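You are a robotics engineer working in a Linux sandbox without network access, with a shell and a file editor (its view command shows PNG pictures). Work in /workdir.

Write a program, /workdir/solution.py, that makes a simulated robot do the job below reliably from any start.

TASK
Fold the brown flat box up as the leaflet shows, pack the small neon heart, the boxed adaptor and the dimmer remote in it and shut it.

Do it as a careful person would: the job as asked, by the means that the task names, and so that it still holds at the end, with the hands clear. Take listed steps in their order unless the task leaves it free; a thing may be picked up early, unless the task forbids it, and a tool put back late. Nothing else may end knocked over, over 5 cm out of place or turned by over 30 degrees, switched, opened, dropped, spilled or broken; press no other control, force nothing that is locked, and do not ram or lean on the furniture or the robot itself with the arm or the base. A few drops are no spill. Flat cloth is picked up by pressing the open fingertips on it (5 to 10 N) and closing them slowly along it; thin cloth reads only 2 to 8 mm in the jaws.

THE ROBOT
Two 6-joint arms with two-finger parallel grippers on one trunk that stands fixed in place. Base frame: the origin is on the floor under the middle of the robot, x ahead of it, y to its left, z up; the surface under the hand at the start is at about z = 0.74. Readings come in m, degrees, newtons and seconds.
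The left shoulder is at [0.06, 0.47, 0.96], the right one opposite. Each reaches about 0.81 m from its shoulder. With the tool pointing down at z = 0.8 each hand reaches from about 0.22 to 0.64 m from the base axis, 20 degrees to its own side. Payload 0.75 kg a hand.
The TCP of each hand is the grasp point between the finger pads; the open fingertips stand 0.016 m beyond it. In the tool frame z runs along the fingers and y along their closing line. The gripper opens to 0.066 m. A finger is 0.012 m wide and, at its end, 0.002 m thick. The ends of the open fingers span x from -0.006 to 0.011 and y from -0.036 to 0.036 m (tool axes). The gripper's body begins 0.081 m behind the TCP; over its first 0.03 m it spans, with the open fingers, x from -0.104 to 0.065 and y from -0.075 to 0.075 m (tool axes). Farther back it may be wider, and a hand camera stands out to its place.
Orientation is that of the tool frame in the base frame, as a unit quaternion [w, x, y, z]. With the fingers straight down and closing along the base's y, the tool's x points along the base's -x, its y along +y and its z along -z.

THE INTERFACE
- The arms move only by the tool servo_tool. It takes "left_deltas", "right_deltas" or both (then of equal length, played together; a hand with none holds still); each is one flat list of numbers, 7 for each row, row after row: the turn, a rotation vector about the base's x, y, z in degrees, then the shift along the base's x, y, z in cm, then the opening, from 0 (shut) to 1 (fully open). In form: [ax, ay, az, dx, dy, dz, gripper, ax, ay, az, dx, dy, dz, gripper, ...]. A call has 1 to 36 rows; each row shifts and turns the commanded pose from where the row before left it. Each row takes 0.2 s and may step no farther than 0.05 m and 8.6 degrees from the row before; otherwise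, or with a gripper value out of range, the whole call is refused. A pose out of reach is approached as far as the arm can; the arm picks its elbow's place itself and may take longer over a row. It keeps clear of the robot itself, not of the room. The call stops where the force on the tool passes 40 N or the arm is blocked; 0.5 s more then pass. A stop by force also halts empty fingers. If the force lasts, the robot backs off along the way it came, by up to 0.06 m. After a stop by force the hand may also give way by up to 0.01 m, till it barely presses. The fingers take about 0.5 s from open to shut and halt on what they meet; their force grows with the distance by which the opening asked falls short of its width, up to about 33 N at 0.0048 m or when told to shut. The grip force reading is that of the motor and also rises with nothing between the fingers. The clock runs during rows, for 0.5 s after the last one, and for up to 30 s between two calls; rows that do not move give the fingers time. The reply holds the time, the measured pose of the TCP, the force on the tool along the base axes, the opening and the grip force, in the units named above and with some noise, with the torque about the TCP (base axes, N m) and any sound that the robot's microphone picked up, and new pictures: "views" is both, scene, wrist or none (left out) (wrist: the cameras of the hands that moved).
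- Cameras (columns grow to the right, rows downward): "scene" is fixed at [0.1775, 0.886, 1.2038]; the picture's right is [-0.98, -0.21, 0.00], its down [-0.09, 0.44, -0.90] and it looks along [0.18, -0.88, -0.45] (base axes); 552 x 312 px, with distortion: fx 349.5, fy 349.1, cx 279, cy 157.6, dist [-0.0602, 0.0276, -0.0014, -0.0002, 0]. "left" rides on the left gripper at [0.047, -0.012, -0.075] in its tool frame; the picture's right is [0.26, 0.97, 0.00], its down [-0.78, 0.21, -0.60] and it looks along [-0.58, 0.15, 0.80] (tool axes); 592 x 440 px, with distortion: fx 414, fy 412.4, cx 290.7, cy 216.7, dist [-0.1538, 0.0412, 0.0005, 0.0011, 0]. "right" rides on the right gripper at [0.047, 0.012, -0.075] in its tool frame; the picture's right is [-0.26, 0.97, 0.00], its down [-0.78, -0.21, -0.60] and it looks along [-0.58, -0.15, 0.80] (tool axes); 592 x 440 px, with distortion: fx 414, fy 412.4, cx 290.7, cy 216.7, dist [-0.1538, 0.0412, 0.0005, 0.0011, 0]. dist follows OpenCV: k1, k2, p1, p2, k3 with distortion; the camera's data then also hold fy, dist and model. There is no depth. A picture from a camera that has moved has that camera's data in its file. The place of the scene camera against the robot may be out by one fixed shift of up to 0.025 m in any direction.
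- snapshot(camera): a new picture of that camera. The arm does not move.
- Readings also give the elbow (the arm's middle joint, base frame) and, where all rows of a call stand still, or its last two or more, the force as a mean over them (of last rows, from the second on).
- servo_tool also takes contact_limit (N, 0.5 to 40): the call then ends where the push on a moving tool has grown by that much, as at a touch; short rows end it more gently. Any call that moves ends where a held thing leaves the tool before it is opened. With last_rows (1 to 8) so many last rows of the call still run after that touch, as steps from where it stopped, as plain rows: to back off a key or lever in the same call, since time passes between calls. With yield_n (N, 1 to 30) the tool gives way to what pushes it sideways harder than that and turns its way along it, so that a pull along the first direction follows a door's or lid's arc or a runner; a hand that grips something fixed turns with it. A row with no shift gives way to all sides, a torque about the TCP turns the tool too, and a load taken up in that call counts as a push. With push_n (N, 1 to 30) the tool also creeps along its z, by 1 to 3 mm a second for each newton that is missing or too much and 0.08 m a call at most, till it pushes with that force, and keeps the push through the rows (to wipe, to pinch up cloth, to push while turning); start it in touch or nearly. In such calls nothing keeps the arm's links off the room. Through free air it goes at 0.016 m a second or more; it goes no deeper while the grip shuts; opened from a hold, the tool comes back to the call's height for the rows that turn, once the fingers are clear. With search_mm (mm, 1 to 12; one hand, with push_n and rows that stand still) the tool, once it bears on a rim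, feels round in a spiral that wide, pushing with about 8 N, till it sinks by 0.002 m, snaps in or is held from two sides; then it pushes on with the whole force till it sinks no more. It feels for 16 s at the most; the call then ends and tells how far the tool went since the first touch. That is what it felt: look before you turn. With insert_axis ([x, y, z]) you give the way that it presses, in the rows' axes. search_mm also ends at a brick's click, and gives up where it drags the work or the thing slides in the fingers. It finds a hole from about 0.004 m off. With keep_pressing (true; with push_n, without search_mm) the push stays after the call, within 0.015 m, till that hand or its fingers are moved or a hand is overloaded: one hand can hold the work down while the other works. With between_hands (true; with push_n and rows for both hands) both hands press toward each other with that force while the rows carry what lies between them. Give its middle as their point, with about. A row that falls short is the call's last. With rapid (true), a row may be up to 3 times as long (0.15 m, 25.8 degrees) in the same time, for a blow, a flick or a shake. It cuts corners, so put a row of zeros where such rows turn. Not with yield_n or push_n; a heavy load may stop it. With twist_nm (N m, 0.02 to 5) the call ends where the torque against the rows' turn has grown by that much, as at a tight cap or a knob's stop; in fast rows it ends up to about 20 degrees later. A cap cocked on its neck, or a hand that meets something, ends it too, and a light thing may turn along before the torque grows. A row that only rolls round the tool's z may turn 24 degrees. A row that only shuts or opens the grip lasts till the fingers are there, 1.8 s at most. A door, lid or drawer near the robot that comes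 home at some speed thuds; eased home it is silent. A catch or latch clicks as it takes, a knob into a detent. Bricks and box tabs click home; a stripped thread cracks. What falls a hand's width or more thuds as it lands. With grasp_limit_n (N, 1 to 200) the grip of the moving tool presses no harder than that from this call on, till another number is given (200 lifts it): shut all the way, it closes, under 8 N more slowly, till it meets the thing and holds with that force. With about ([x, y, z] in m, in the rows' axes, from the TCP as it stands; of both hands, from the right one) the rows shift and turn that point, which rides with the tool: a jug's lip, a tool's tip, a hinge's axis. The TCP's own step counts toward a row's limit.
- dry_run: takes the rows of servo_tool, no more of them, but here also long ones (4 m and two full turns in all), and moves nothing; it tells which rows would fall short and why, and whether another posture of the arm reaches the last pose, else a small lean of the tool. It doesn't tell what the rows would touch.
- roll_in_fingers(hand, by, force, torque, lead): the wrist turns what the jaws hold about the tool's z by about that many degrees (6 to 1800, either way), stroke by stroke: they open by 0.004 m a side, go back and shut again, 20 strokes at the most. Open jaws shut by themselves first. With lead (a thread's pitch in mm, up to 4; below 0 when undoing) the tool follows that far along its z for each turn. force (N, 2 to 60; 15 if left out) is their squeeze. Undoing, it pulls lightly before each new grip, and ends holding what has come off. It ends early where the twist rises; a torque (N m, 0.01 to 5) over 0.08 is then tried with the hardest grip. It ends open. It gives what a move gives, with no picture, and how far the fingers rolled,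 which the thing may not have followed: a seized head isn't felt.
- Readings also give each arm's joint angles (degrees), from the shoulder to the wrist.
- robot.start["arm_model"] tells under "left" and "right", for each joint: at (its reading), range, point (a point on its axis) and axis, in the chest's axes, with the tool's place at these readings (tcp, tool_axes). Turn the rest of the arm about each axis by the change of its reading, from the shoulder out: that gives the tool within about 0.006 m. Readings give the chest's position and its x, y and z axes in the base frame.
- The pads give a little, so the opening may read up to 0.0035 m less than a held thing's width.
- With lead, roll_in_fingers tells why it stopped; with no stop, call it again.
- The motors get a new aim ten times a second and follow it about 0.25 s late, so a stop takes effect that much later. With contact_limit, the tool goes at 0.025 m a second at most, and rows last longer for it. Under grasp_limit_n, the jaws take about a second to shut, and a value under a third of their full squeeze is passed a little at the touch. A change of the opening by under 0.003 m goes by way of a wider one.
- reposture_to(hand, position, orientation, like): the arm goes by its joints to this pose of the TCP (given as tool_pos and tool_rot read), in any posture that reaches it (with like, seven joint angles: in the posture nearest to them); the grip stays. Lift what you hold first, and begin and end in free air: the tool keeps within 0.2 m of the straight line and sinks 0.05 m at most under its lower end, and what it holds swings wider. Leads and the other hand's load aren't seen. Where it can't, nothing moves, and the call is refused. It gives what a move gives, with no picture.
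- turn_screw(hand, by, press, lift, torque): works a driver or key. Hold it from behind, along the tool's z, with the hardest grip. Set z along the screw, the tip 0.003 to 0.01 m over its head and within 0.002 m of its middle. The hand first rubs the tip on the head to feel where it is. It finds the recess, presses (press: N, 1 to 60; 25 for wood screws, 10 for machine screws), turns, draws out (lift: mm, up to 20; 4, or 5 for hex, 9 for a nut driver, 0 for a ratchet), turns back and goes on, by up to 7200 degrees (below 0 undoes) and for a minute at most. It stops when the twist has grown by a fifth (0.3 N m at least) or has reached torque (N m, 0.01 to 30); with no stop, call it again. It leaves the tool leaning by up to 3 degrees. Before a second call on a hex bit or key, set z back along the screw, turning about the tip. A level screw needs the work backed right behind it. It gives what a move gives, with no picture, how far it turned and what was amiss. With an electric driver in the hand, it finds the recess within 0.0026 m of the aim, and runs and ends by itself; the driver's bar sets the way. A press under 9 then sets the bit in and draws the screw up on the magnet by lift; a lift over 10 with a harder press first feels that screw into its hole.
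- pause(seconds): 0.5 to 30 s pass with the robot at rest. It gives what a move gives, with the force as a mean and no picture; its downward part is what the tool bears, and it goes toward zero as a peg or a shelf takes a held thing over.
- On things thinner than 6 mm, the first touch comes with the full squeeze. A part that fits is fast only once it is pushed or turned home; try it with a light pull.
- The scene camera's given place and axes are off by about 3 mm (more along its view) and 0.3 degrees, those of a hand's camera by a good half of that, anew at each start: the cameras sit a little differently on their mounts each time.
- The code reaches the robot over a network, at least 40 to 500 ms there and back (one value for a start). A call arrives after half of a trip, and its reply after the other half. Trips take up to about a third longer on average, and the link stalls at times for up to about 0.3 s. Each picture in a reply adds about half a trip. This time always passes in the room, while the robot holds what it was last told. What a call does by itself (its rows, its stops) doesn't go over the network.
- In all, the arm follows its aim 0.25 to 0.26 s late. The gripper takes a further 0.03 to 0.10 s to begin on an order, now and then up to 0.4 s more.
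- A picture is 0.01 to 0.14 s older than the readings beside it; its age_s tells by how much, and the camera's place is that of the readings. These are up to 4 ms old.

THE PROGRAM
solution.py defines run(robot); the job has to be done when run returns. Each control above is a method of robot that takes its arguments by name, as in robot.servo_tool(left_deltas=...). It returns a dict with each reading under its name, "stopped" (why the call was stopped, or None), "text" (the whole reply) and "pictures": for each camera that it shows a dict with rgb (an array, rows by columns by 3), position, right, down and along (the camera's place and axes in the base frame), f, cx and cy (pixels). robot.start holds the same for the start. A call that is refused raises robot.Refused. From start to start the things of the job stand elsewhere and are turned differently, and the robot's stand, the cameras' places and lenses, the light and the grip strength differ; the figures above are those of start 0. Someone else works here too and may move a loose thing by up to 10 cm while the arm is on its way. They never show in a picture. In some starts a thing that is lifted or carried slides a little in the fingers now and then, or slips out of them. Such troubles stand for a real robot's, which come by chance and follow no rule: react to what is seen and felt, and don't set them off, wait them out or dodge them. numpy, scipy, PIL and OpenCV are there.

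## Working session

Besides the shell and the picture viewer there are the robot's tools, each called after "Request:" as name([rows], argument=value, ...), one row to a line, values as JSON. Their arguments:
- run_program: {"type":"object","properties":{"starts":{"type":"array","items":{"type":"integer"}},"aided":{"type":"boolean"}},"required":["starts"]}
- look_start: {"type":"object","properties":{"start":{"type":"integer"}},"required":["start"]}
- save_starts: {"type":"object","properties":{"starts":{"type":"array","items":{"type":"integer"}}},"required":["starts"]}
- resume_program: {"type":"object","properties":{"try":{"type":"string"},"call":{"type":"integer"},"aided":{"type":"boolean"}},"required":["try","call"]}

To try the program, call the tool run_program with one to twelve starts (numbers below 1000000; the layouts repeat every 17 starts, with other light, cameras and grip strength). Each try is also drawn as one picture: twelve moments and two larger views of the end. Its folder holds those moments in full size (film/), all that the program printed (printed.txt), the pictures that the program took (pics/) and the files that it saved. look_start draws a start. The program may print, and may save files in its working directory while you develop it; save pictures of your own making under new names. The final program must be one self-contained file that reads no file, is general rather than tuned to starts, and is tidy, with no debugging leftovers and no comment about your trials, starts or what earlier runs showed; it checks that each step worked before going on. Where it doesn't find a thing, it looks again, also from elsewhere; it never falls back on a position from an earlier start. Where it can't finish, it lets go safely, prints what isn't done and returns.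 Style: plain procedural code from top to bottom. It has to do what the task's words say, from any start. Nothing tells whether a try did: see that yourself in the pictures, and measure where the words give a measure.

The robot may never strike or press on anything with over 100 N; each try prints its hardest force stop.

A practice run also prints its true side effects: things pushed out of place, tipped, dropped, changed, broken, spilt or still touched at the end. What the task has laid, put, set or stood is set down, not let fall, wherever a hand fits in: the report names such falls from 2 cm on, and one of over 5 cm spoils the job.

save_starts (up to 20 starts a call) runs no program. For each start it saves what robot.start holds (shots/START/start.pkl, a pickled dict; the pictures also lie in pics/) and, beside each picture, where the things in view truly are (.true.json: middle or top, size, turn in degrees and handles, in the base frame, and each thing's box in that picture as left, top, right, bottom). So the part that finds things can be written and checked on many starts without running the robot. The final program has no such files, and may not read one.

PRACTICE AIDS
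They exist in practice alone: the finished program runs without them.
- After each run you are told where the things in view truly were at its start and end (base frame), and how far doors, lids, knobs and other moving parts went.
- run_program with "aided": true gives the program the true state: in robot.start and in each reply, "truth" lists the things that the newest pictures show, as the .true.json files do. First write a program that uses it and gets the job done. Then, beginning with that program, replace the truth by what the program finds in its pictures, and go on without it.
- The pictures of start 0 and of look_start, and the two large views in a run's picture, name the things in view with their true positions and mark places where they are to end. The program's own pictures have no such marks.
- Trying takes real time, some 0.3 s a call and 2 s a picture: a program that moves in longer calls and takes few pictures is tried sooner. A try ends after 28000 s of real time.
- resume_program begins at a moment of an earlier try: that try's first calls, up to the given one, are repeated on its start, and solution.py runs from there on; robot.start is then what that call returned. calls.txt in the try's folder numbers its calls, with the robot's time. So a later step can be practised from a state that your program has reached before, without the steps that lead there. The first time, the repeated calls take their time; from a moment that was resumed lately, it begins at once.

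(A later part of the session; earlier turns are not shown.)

```bash
cd /workdir && wc -l src/* dev/*
```

```text
    44 src/10_head.py
   123 src/20_model.py
   262 src/30_arms.py
   220 src/40_see.py
   187 src/45_look.py
   436 src/50_fold.py
    83 src/55_items.py
   205 src/60_pack.py
    89 src/70_shut.py
    54 src/90_run.py
    30 dev/base.py
    10 dev/build.py
    18 dev/cov.py
   126 dev/debug.py
    15 dev/e1.py
    20 dev/e2.py
    19 dev/e3.py
    21 dev/e4.py
    29 dev/e5.py
    50 dev/e6.py
    24 dev/e7.py
    35 dev/e8.py
    24 dev/e9.py
     8 dev/ed.py
    60 dev/f1.py
    17 dev/f2.py
    13 dev/f3.py
    25 dev/f4.py
    40 dev/fake.py
    31 dev/fake_hooks.py
    78 dev/fit0.py
    32 dev/g1.py
    37 dev/g2.py
     3 dev/g3.py
    17 dev/g4.py
    20 dev/h1.py
    15 dev/h2.py
    22 dev/it.py
    18 dev/it0.py
    33 dev/it1.py
     8 dev/it2.py
    10 dev/it3.py
    22 dev/k1.py
    37 dev/k2.py
    14 dev/k3.py
    34 dev/kin.py
     3 dev/lg
   585 dev/lib.py
    12 dev/m.py
     9 dev/pk.py
    13 dev/pv.py
    23 dev/rect.py
   262 dev/steps.py
   262 dev/steps_052.py
    45 dev/views.py
    30 dev/vt.py
    16 dev/x1.py
    41 dev/x2.py
  4019 total
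```

```bash
cd /workdir && cat src/10_head.py src/20_model.py src/30_arms.py
```

```text
"""Fold a flat mailer box, pack three things in it and shut it."""
import re

import cv2
import numpy as np
from scipy.ndimage import map_coordinates
from scipy.spatial.transform import Rotation

MM = 0.001
HANDS = ('left', 'right')
OTHER = {'left': 'right', 'right': 'left'}
UP = np.array([0., 0., 1.])
DOWN = -UP
W = {}  # all that the program knows: readings, arm states and the estimate of the box


class Trouble(Exception):
    """A step that cannot be done."""


def unit(v):
    v = np.asarray(v, float)
    return v / np.linalg.norm(v)


def turn(axis, degrees):
    return spin(unit(axis) * np.radians(degrees))


def spin(vector):
    return cv2.Rodrigues(np.asarray(vector, float))[0]


def unspin(matrix):
    return Rotation.from_matrix(matrix).as_rotvec()


def sin(degrees):
    return np.sin(np.radians(degrees))


def cos(degrees):
    return np.cos(np.radians(degrees))


# ---------------------------------------------------------------- the box
# Box frame: origin on the table under the middle of the floor panel, v towards the lid, u across.
# Each panel: parent, a point on its crease, the crease's axis and the flat outline (mm).

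CARD = 3.0


def mirrored(half):
    return half + [(-u, v) for u, v in reversed(half)]


def make_panels():
    panels = {
        'floor': (None, (0, 0), (1, 0), mirrored([(96.5, -81.7), (96.5, 81.7)])),
        'front': ('floor', (0, -81.7), (-1, 0), mirrored([(96.5, -134.7), (96.5, -81.7)])),
        'top': ('front', (0, -134.7), (-1, 0), mirrored([(93.3, -141.6), (93.6, -134.7)])),
        'inner': ('top', (0, -141.6), (-1, 0), mirrored([(91, -192.8), (93.3, -141.6)])),
        'back': ('floor', (0, 81.7), (1, 0), mirrored([(96.5, 81.7), (96.5, 134.7)])),
        'lid': ('back', (0, 134.7), (1, 0), mirrored([(92.2, 134.7), (92.2, 287.5)])),
        'flap': ('lid', (0, 287.5), (1, 0), mirrored([(87.5, 287.5), (75.6, 333)]))}
    ear = [(99, 78.3), (147.8, 78.3), (147.8, 118.5), (137.8, 138.4), (99, 138.4)]
    wing = [(92.2, 140), (97.9, 141.1), (113, 151.5), (126.3, 169.8), (137.1, 190.8), (137.1, 264), (92.2, 281.8)]
    tab = [(35.5, -192.8), (36.5, -195.8), (69, -195.8), (70, -192.8)]
    side = [(96.5, -78.3), (149.7, -78.3), (149.7, 78.3), (96.5, 78.3)]
    for s, tag in ((1, '+'), (-1, '-')):
        panels['side' + tag] = ('floor', (96.5 * s, 0), (0, -s), [(u * s, v) for u, v in side][::s])
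        panels['front ear' + tag] = ('side' + tag, (0, -78.3), (-1, 0), [(u * s, -v) for u, v in ear][::-s])
        panels['back ear' + tag] = ('side' + tag, (0, 78.3), (1, 0), [(u * s, v) for u, v in ear][::s])
        panels['wing' + tag] = ('lid', (92.2 * s, 0), (0, -s), [(u * s, v) for u, v in wing][::s])
        panels['tab' + tag] = ('inner', (0, -192.8), (-1, 0), [(u * s, v) for u, v in tab][::s])
    return panels


PANELS = make_panels()
CREASES = list(PANELS)[1:]
CORNERS = {name: np.array([(u, v, CARD / 2) for u, v in panel[3]]) * MM for name, panel in PANELS.items()}


def faces(corners):
    """The outward normals of a panel's faces, and their distances from the origin."""
    normals = np.array([unit(np.cross(b - a, UP)) for a, b in zip(corners, np.roll(corners, -1, 0))])
    return np.vstack([normals, UP, -UP]), np.r_[np.sum(normals * corners, 1), CARD * MM, 0]


def rim(corners):
    """Points along the edges of both faces of a panel, and the edges' directions there."""
    points, ways = [], []
    for a, b in zip(corners, np.roll(corners, -1, 0)):
        count = int(np.linalg.norm(b - a) / (4 * MM))
        for t in (np.arange(count) + 0.5) / count:
            points += [a + (b - a) * t + UP * CARD / 2 * MM * side for side in (-1, 1)]
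            ways += [unit(b - a)] * 2
    return np.array(points), np.array(ways)


FACES = {name: faces(corners) for name, corners in CORNERS.items()}
RIMS = {name: rim(corners) for name, corners in CORNERS.items()}

# Layout of the estimate: box x, y, yaw, table height; for each hand its joints' zero errors
# and its camera's mounting error; the creases' angles; the play of the arm in one picture.
BOX, POSE = slice(0, 4), slice(0, 3)
ZEROS = {'left': slice(4, 10), 'right': slice(16, 22)}
MOUNT = {'left': slice(10, 16), 'right': slice(22, 28)}
ANGLE = {name: 28 + i for i, name in enumerate(CREASES)}
PLAY = slice(28 + len(CREASES), 34 + len(CREASES))
SIZE = PLAY.stop


def box_frame():
    return W['x'][[0, 1, 3]], spin(W['x'][2] * UP)


def angle(name):
    return np.degrees(W['x'][ANGLE[name]])


def sided(name, s):
    """The name of the panel of that kind on the side s (1 or -1) of the box."""
    return name + ('+' if s > 0 else '-')


def at(u, v, w):
    """The place in the room of a point given in mm in the box frame."""
    origin, axes = box_frame()
    return origin + axes @ np.array([u, v, w]) * MM


def in_box(place):
    origin, axes = box_frame()
    return (place - origin) @ axes / MM


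def along(u, v, w):
    """The direction in the room of a direction in the box frame."""
    return box_frame()[1] @ unit([u, v, w])


def panel_frames(x):
    """For each panel the rigid motion (matrix, shift) from flat coordinates (m) to the room.
    x is one estimate or a stack of them."""
    frames = {'floor': (Rotation.from_rotvec(x[..., 2:3] * UP).as_matrix(), x[..., [0, 1, 3]])}
    for name in CREASES:
        parent, point, axis, _ = PANELS[name]
        pivot = np.array([*point, CARD / 2]) * MM
        fold = Rotation.from_rotvec(x[..., ANGLE[name], None] * np.array([*axis, 0])).as_matrix()
        matrix, shift = frames[parent]
        frames[name] = (matrix @ fold, shift + (matrix @ (pivot - fold @ pivot)[..., None])[..., 0])
    return frames


def folded(angles):
    """The panels' frames if some creases stood at other angles (degrees)."""
    x = W['x'].copy()
    for name, degrees in angles.items():
        x[ANGLE[name]] = np.radians(degrees)
    return panel_frames(x)


def on(frames, name, u, v, w):
    """The place in the room of a point of a panel, given in mm as it lies in the flat blank."""
    matrix, shift = frames[name]
    return matrix @ np.array([u, v, w]) * MM + shift

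# ---------------------------------------------------------------- the arms

JOINTS = [0, 1, 3, 4, 5, 6]
OPENING = 0.066
TIP = np.array([0.005, 0., 0.0175])  # middle between the fingers' ends, in the tool frame
LEAST = np.radians([-180, -180, 22, -180, -180, -180])  # the elbow is kept from stretching fully
SAG = np.radians([0., -0.3, 1.0, 0., -0.45, 0.])  # how far the joints rest from their aim
STICK = np.radians([0.22, 0.8, 0.55, 0.1, 0.25, 0.35])  # how far they trail it through friction
STIFFNESS = np.degrees([1.5, 2.9, 2.3, 0.8, 2.2, 0.25])  # N m per radian


def read_pose(hand):
    reading = W['reading']
    w, x, y, z = reading[hand + '_tool_rot']
    return np.array(reading[hand + '_tool_pos']), Rotation.from_quat([x, y, z, w]).as_matrix()


def set_up_arms(start):
    chest, axes = np.array(start['chest position']), np.array(start['chest axes'])
    for hand in HANDS:
        model, camera, (tcp, tool) = start['arm_model'][hand], start['pictures'][hand], read_pose(hand)
        view = Rotation.from_matrix(np.column_stack([camera['right'], camera['down'], camera['along']])).as_matrix()
        joint_axes = np.array(model['axis'])[JOINTS] @ axes
        W[hand] = {
            'home': np.radians(model['at'])[JOINTS], 'range': np.radians(model['range'])[JOINTS],
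            'points': chest + np.array(model['point'])[JOINTS] @ axes,
            'axes': joint_axes / np.linalg.norm(joint_axes, axis=1)[:, None],
            'tcp': chest + np.array(model['tcp']) @ axes,
            'tool': Rotation.from_matrix((np.array(model['tool_axes']) @ axes).T).as_matrix(),
            'camera': ((camera['position'] - tcp) @ tool, tool.T @ view), 'white': table_colour(camera), 'grip': 1.0}
        forget_aim(hand)


def forward(hand, q):
    """The TCP's place, the tool's axes and the Jacobian at joint angles q."""
    arm = W[hand]
    matrix, shift, points, axes = np.eye(3), np.zeros(3), [], []
    for point, axis, angle in zip(arm['points'], arm['axes'], q - arm['home']):
        points.append(matrix @ point + shift)
        axes.append(matrix @ axis)
        step = spin(axes[-1] * angle)
        matrix, shift = step @ matrix, step @ (shift - points[-1]) + points[-1]
    tcp = matrix @ arm['tcp'] + shift
    return tcp, matrix @ arm['tool'], np.vstack([np.cross(axes, tcp - np.array(points)).T, np.array(axes).T])


def inverse(hand, tcp, axes, q):
    """Joint angles near q that reach a pose, and by how much (m) they miss it."""
    weight = np.array([1, 1, 1, 0.1, 0.1, 0.1])
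    low, high = W[hand]['range'].T
    low = np.maximum(low, LEAST)
    for _ in range(40):
        place, tool, jacobian = forward(hand, q)
        miss = np.r_[tcp - place, unspin(axes @ tool.T)] * weight
        if np.linalg.norm(miss) < 3e-5:
            break
        jacobian = jacobian * weight[:, None]
        step = np.linalg.solve(jacobian.T @ jacobian + 1e-5 * np.eye(6), jacobian.T @ miss)
        q = np.clip(q + step * min(1, 0.3 / np.abs(step).max()), low + 0.02, high - 0.02)
    return q, np.linalg.norm(miss)


def motor_angles(hand):
    """The joint readings, refined with the finer reading of the tool's pose."""
    q = np.radians(W['reading'][hand + '_joint angles'])[JOINTS]
    place, tool, jacobian = forward(hand, q)
    tcp, axes = read_pose(hand)
    weight = np.array([1, 1, 1, 0.1, 0.1, 0.1])
    jacobian = jacobian * weight[:, None]
    miss = np.r_[tcp - place, unspin(axes @ tool.T)] * weight
    return q + np.linalg.solve(jacobian.T @ jacobian + 3e-3 * np.eye(6), jacobian.T @ miss)


def tip_point(side):
    """A point on the line between the fingers' ends, so many mm from its middle, in the tool frame."""
    return TIP + [0, side * MM, 0]


def tip_pose(hand, side=0):
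    """Where the fingers' ends truly are, and the tool's true axes."""
    tcp, axes, _ = forward(hand, motor_angles(hand) + W['x'][ZEROS[hand]])
    return tcp + axes @ tip_point(side), axes


def width(hand):
    return W['reading'][hand + '_gripper_width'] / MM


def tool_axes(pointing, closing):
    """Tool axes with the fingers along 'pointing' and their closing line near 'closing'."""
    z = unit(pointing)
    x = unit(np.cross(closing, z))
    return np.column_stack([x, np.cross(z, x), z])


def stop(place, axes, gap=None, speed=150, press=None, side=0, swing=False):
    """One waypoint: the tips' place, the tool's axes, the opening (mm), the speed to it (mm/s), the force (N)
    with which the tips press there, which point between the tips is meant, and whether the arm may swing there
    by its joints instead of going straight."""
    return {'place': np.array(place), 'axes': axes, 'gap': gap, 'speed': speed, 'tip': tip_point(side),
            'press': np.zeros(3) if press is None else np.array(press), 'swing': swing}


def box_stop(u, v, w, pointing=DOWN, closing=(1, 0, 0), **options):
    """A waypoint given in the box frame."""
    return stop(at(u, v, w), tool_axes(along(*pointing), along(*closing)), **options)


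def posture(hand, point):
    """Joint angles that reach a waypoint with the forearm upright, or None."""
    tcp = point['place'] - point['axes'] @ point['tip']
    x, y, _ = tcp - 0.15 * point['axes'][:, 2] - W[hand]['points'][0]
    waist = np.degrees(np.arctan2(y, x)) * (-1 if hand == 'left' else 1)
    for roll in (0, 110, -110):
        q, miss = inverse(hand, tcp, point['axes'], np.radians([waist, 25, 95, 0, 60, roll]))
        if miss < 0.001:
            return q
    return None


def straight(hand, q, point, least):
    """The joint angles along a straight way to a waypoint."""
    tcp, axes, _ = forward(hand, q)
    place = tcp + axes @ point['tip']
    shift, twist = point['place'] - place, unspin(point['axes'] @ axes.T)
    pace = point['speed'] * MM * 0.2
    count = int(np.ceil(max(np.linalg.norm(shift) / pace, np.linalg.norm(twist) / min(0.11, pace * 12), least) - 0.02))
    path = []
    for t in np.arange(1, count + 1) / count:
        tool = spin(twist * t) @ axes
        q, miss = inverse(hand, place + shift * t - tool @ point['tip'], tool, q)
        if miss > 0.004:
            raise Trouble(f'the {hand} hand cannot reach {point["place"].round(3)}')
        path.append(q)
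    return path


def swinging(hand, q, point, least):
    """The joint angles along a swing of the joints to a waypoint."""
    goal = posture(hand, point)
    if goal is None:
        raise Trouble(f'the {hand} hand cannot reach {point["place"].round(3)}')
    rates = [forward(hand, q + (goal - q) * t)[2] @ (goal - q) for t in (0, 0.5, 1)]
    count = int(np.ceil(max(least, *(max(np.linalg.norm(r[:3]) / 0.04, np.linalg.norm(r[3:]) / 0.135) for r in rates))))
    return [q + (goal - q) * t for t in np.arange(1, count + 1) / count]


def plan(hand, stops):
    """Cut a path into rows: the motors' angles, the opening and the force for each."""
    arm = W[hand]
    zeros = W['x'][ZEROS[hand]]
    q, grip, press, rows = arm['goal'] + zeros, arm['grip'], arm['press'], []
    for point in stops:
        new_grip = grip if point['gap'] is None else min(1.0, point['gap'] * MM / OPENING)
        least = max(abs(new_grip - grip) / 0.5, np.linalg.norm(point['press'] - press) / 6, 0.5)
        path = (swinging if point['swing'] else straight)(hand, q, point, least)
        for t, q in zip(np.arange(1, len(path) + 1) / len(path), path):
            rows.append((q - zeros, grip + (new_grip - grip) * t, press + (point['press'] - press) * t, point['tip']))
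        grip, press = new_grip, point['press']
    return rows


def deltas(hand, rows):
    """Turn planned rows into servo_tool's rows, leading each joint by its sag and friction."""
    arm = W[hand]
    before, out = arm['goal'], []
    for q, grip, press, tip in rows:
        arm['lead'] = np.clip(arm['lead'] + 6 * (q - before), -STICK, STICK)
        _, axes, jacobian = forward(hand, q)
        torques = jacobian.T @ np.r_[press, np.cross(axes @ tip, press)]
        tcp, axes, _ = forward(hand, q + arm['lead'] - SAG + torques / STIFFNESS)
        shift, swing = tcp - arm['aim'][0], unspin(axes @ arm['aim'][1].T)
        part = min(1, 0.049 / max(np.linalg.norm(shift), 1e-9), np.radians(8.5) / max(np.linalg.norm(swing), 1e-9))
        arm['aim'] = (arm['aim'][0] + shift * part, spin(swing * part) @ arm['aim'][1])
        out += [*np.degrees(swing * part), *(shift * part * 100), grip]
        before = q
        arm.update(goal=q, grip=grip, press=press)
    return [float(value) for value in out]


def forget_aim(hand):
    """After a stop the robot goes on from where the arm stands."""
    W[hand].update(aim=read_pose(hand), goal=motor_angles(hand), lead=SAG.copy(), press=np.zeros(3))


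def listen(reading):
    W['reading'] = reading
    W['clicks'] += sum(line.count('click') for line in reading['text'].splitlines() if line.startswith('heard'))


def wait(seconds):
    listen(W['robot'].pause(seconds=seconds))


def work(hand, *stops, **options):
    """Follow a path on which the hand may touch things."""
    rows, first = plan(hand, stops), 0
    while first < len(rows):
        listen(W['robot'].servo_tool(**{hand + '_deltas': deltas(hand, rows[first:first + 36])}, **options))
        debug_call(hand)
        text = W['reading']['text']
        if not W['reading']['stopped'] and 'out of reach' not in text:
            first += 36
            continue
        forget_aim(hand)
        left_tool = re.search(r'stopped in row (\d+).*held thing left', text)
        if not left_tool:
            raise Trouble(f'the {hand} hand was stopped ({W["reading"]["stopped"] or "out of reach"})')
        first += max(1, int(left_tool[1]) - 1)


def go(hand, *stops, **options):
    """Follow a path that ends in free air, so that what the hand misses its goal by is an error of the aim."""
    work(hand, *stops, **options)
    arm, q = W[hand], motor_angles(hand)
    arm.update(aim=forward(hand, q + arm['lead'] - SAG)[:2], goal=q)


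def set_jaws(hand, gap, **options):
    """Open or shut the jaws and leave the arm as it is."""
    tcp, axes, _ = forward(hand, W[hand]['goal'] + W['x'][ZEROS[hand]])
    work(hand, *[stop(tcp + axes @ TIP, axes, gap, press=W[hand]['press'])] * 2, **options)


def miss(hand, point):
    """How far (mm, along the room's axes) the tips are from a waypoint."""
    place, axes = tip_pose(hand)
    return (place + axes @ (point['tip'] - TIP) - point['place']) / MM


def settle(hand, point, within=1.5):
    """Go to a waypoint in free air and correct till the tips are within so many mm of it, sideways."""
    for _ in range(4):
        go(hand, point)
        if np.linalg.norm(miss(hand, point)[:2]) < within:
            break


def enter(hand, point, within=6):
    """Move the fingers in beside something, and make sure that they have not landed on it."""
    work(hand, point)
    if abs(miss(hand, point) @ point['axes'][:, 2]) > within:
        raise Trouble(f'the {hand} hand has landed on something')


def stay(hand):
    """Let the next path begin where the hand has got to."""
    W[hand]['goal'] = motor_angles(hand)


def touched(hand, side, way, point, spread):
    """Correct the estimate: a fingertip touches a plane of the box frame, given by its normal and a point."""
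    q = motor_angles(hand)
    tcp, axes, jacobian = forward(hand, q + W['x'][ZEROS[hand]])
    lever = axes @ tip_point(side)
    slope = np.zeros(SIZE)
    slope[ZEROS[hand]] = np.r_[way, np.cross(lever, way)] @ jacobian
    slope[BOX] = -way[0], -way[1], -np.cross(tcp + lever - box_frame()[0], way)[2], -way[2]
    gain = W['P'] @ slope / (slope @ W['P'] @ slope + (spread * MM) ** 2)
    W['x'] = W['x'] + gain * (way @ (point - tcp - lever))
    W['P'] = W['P'] - np.outer(gain, slope @ W['P'])
```

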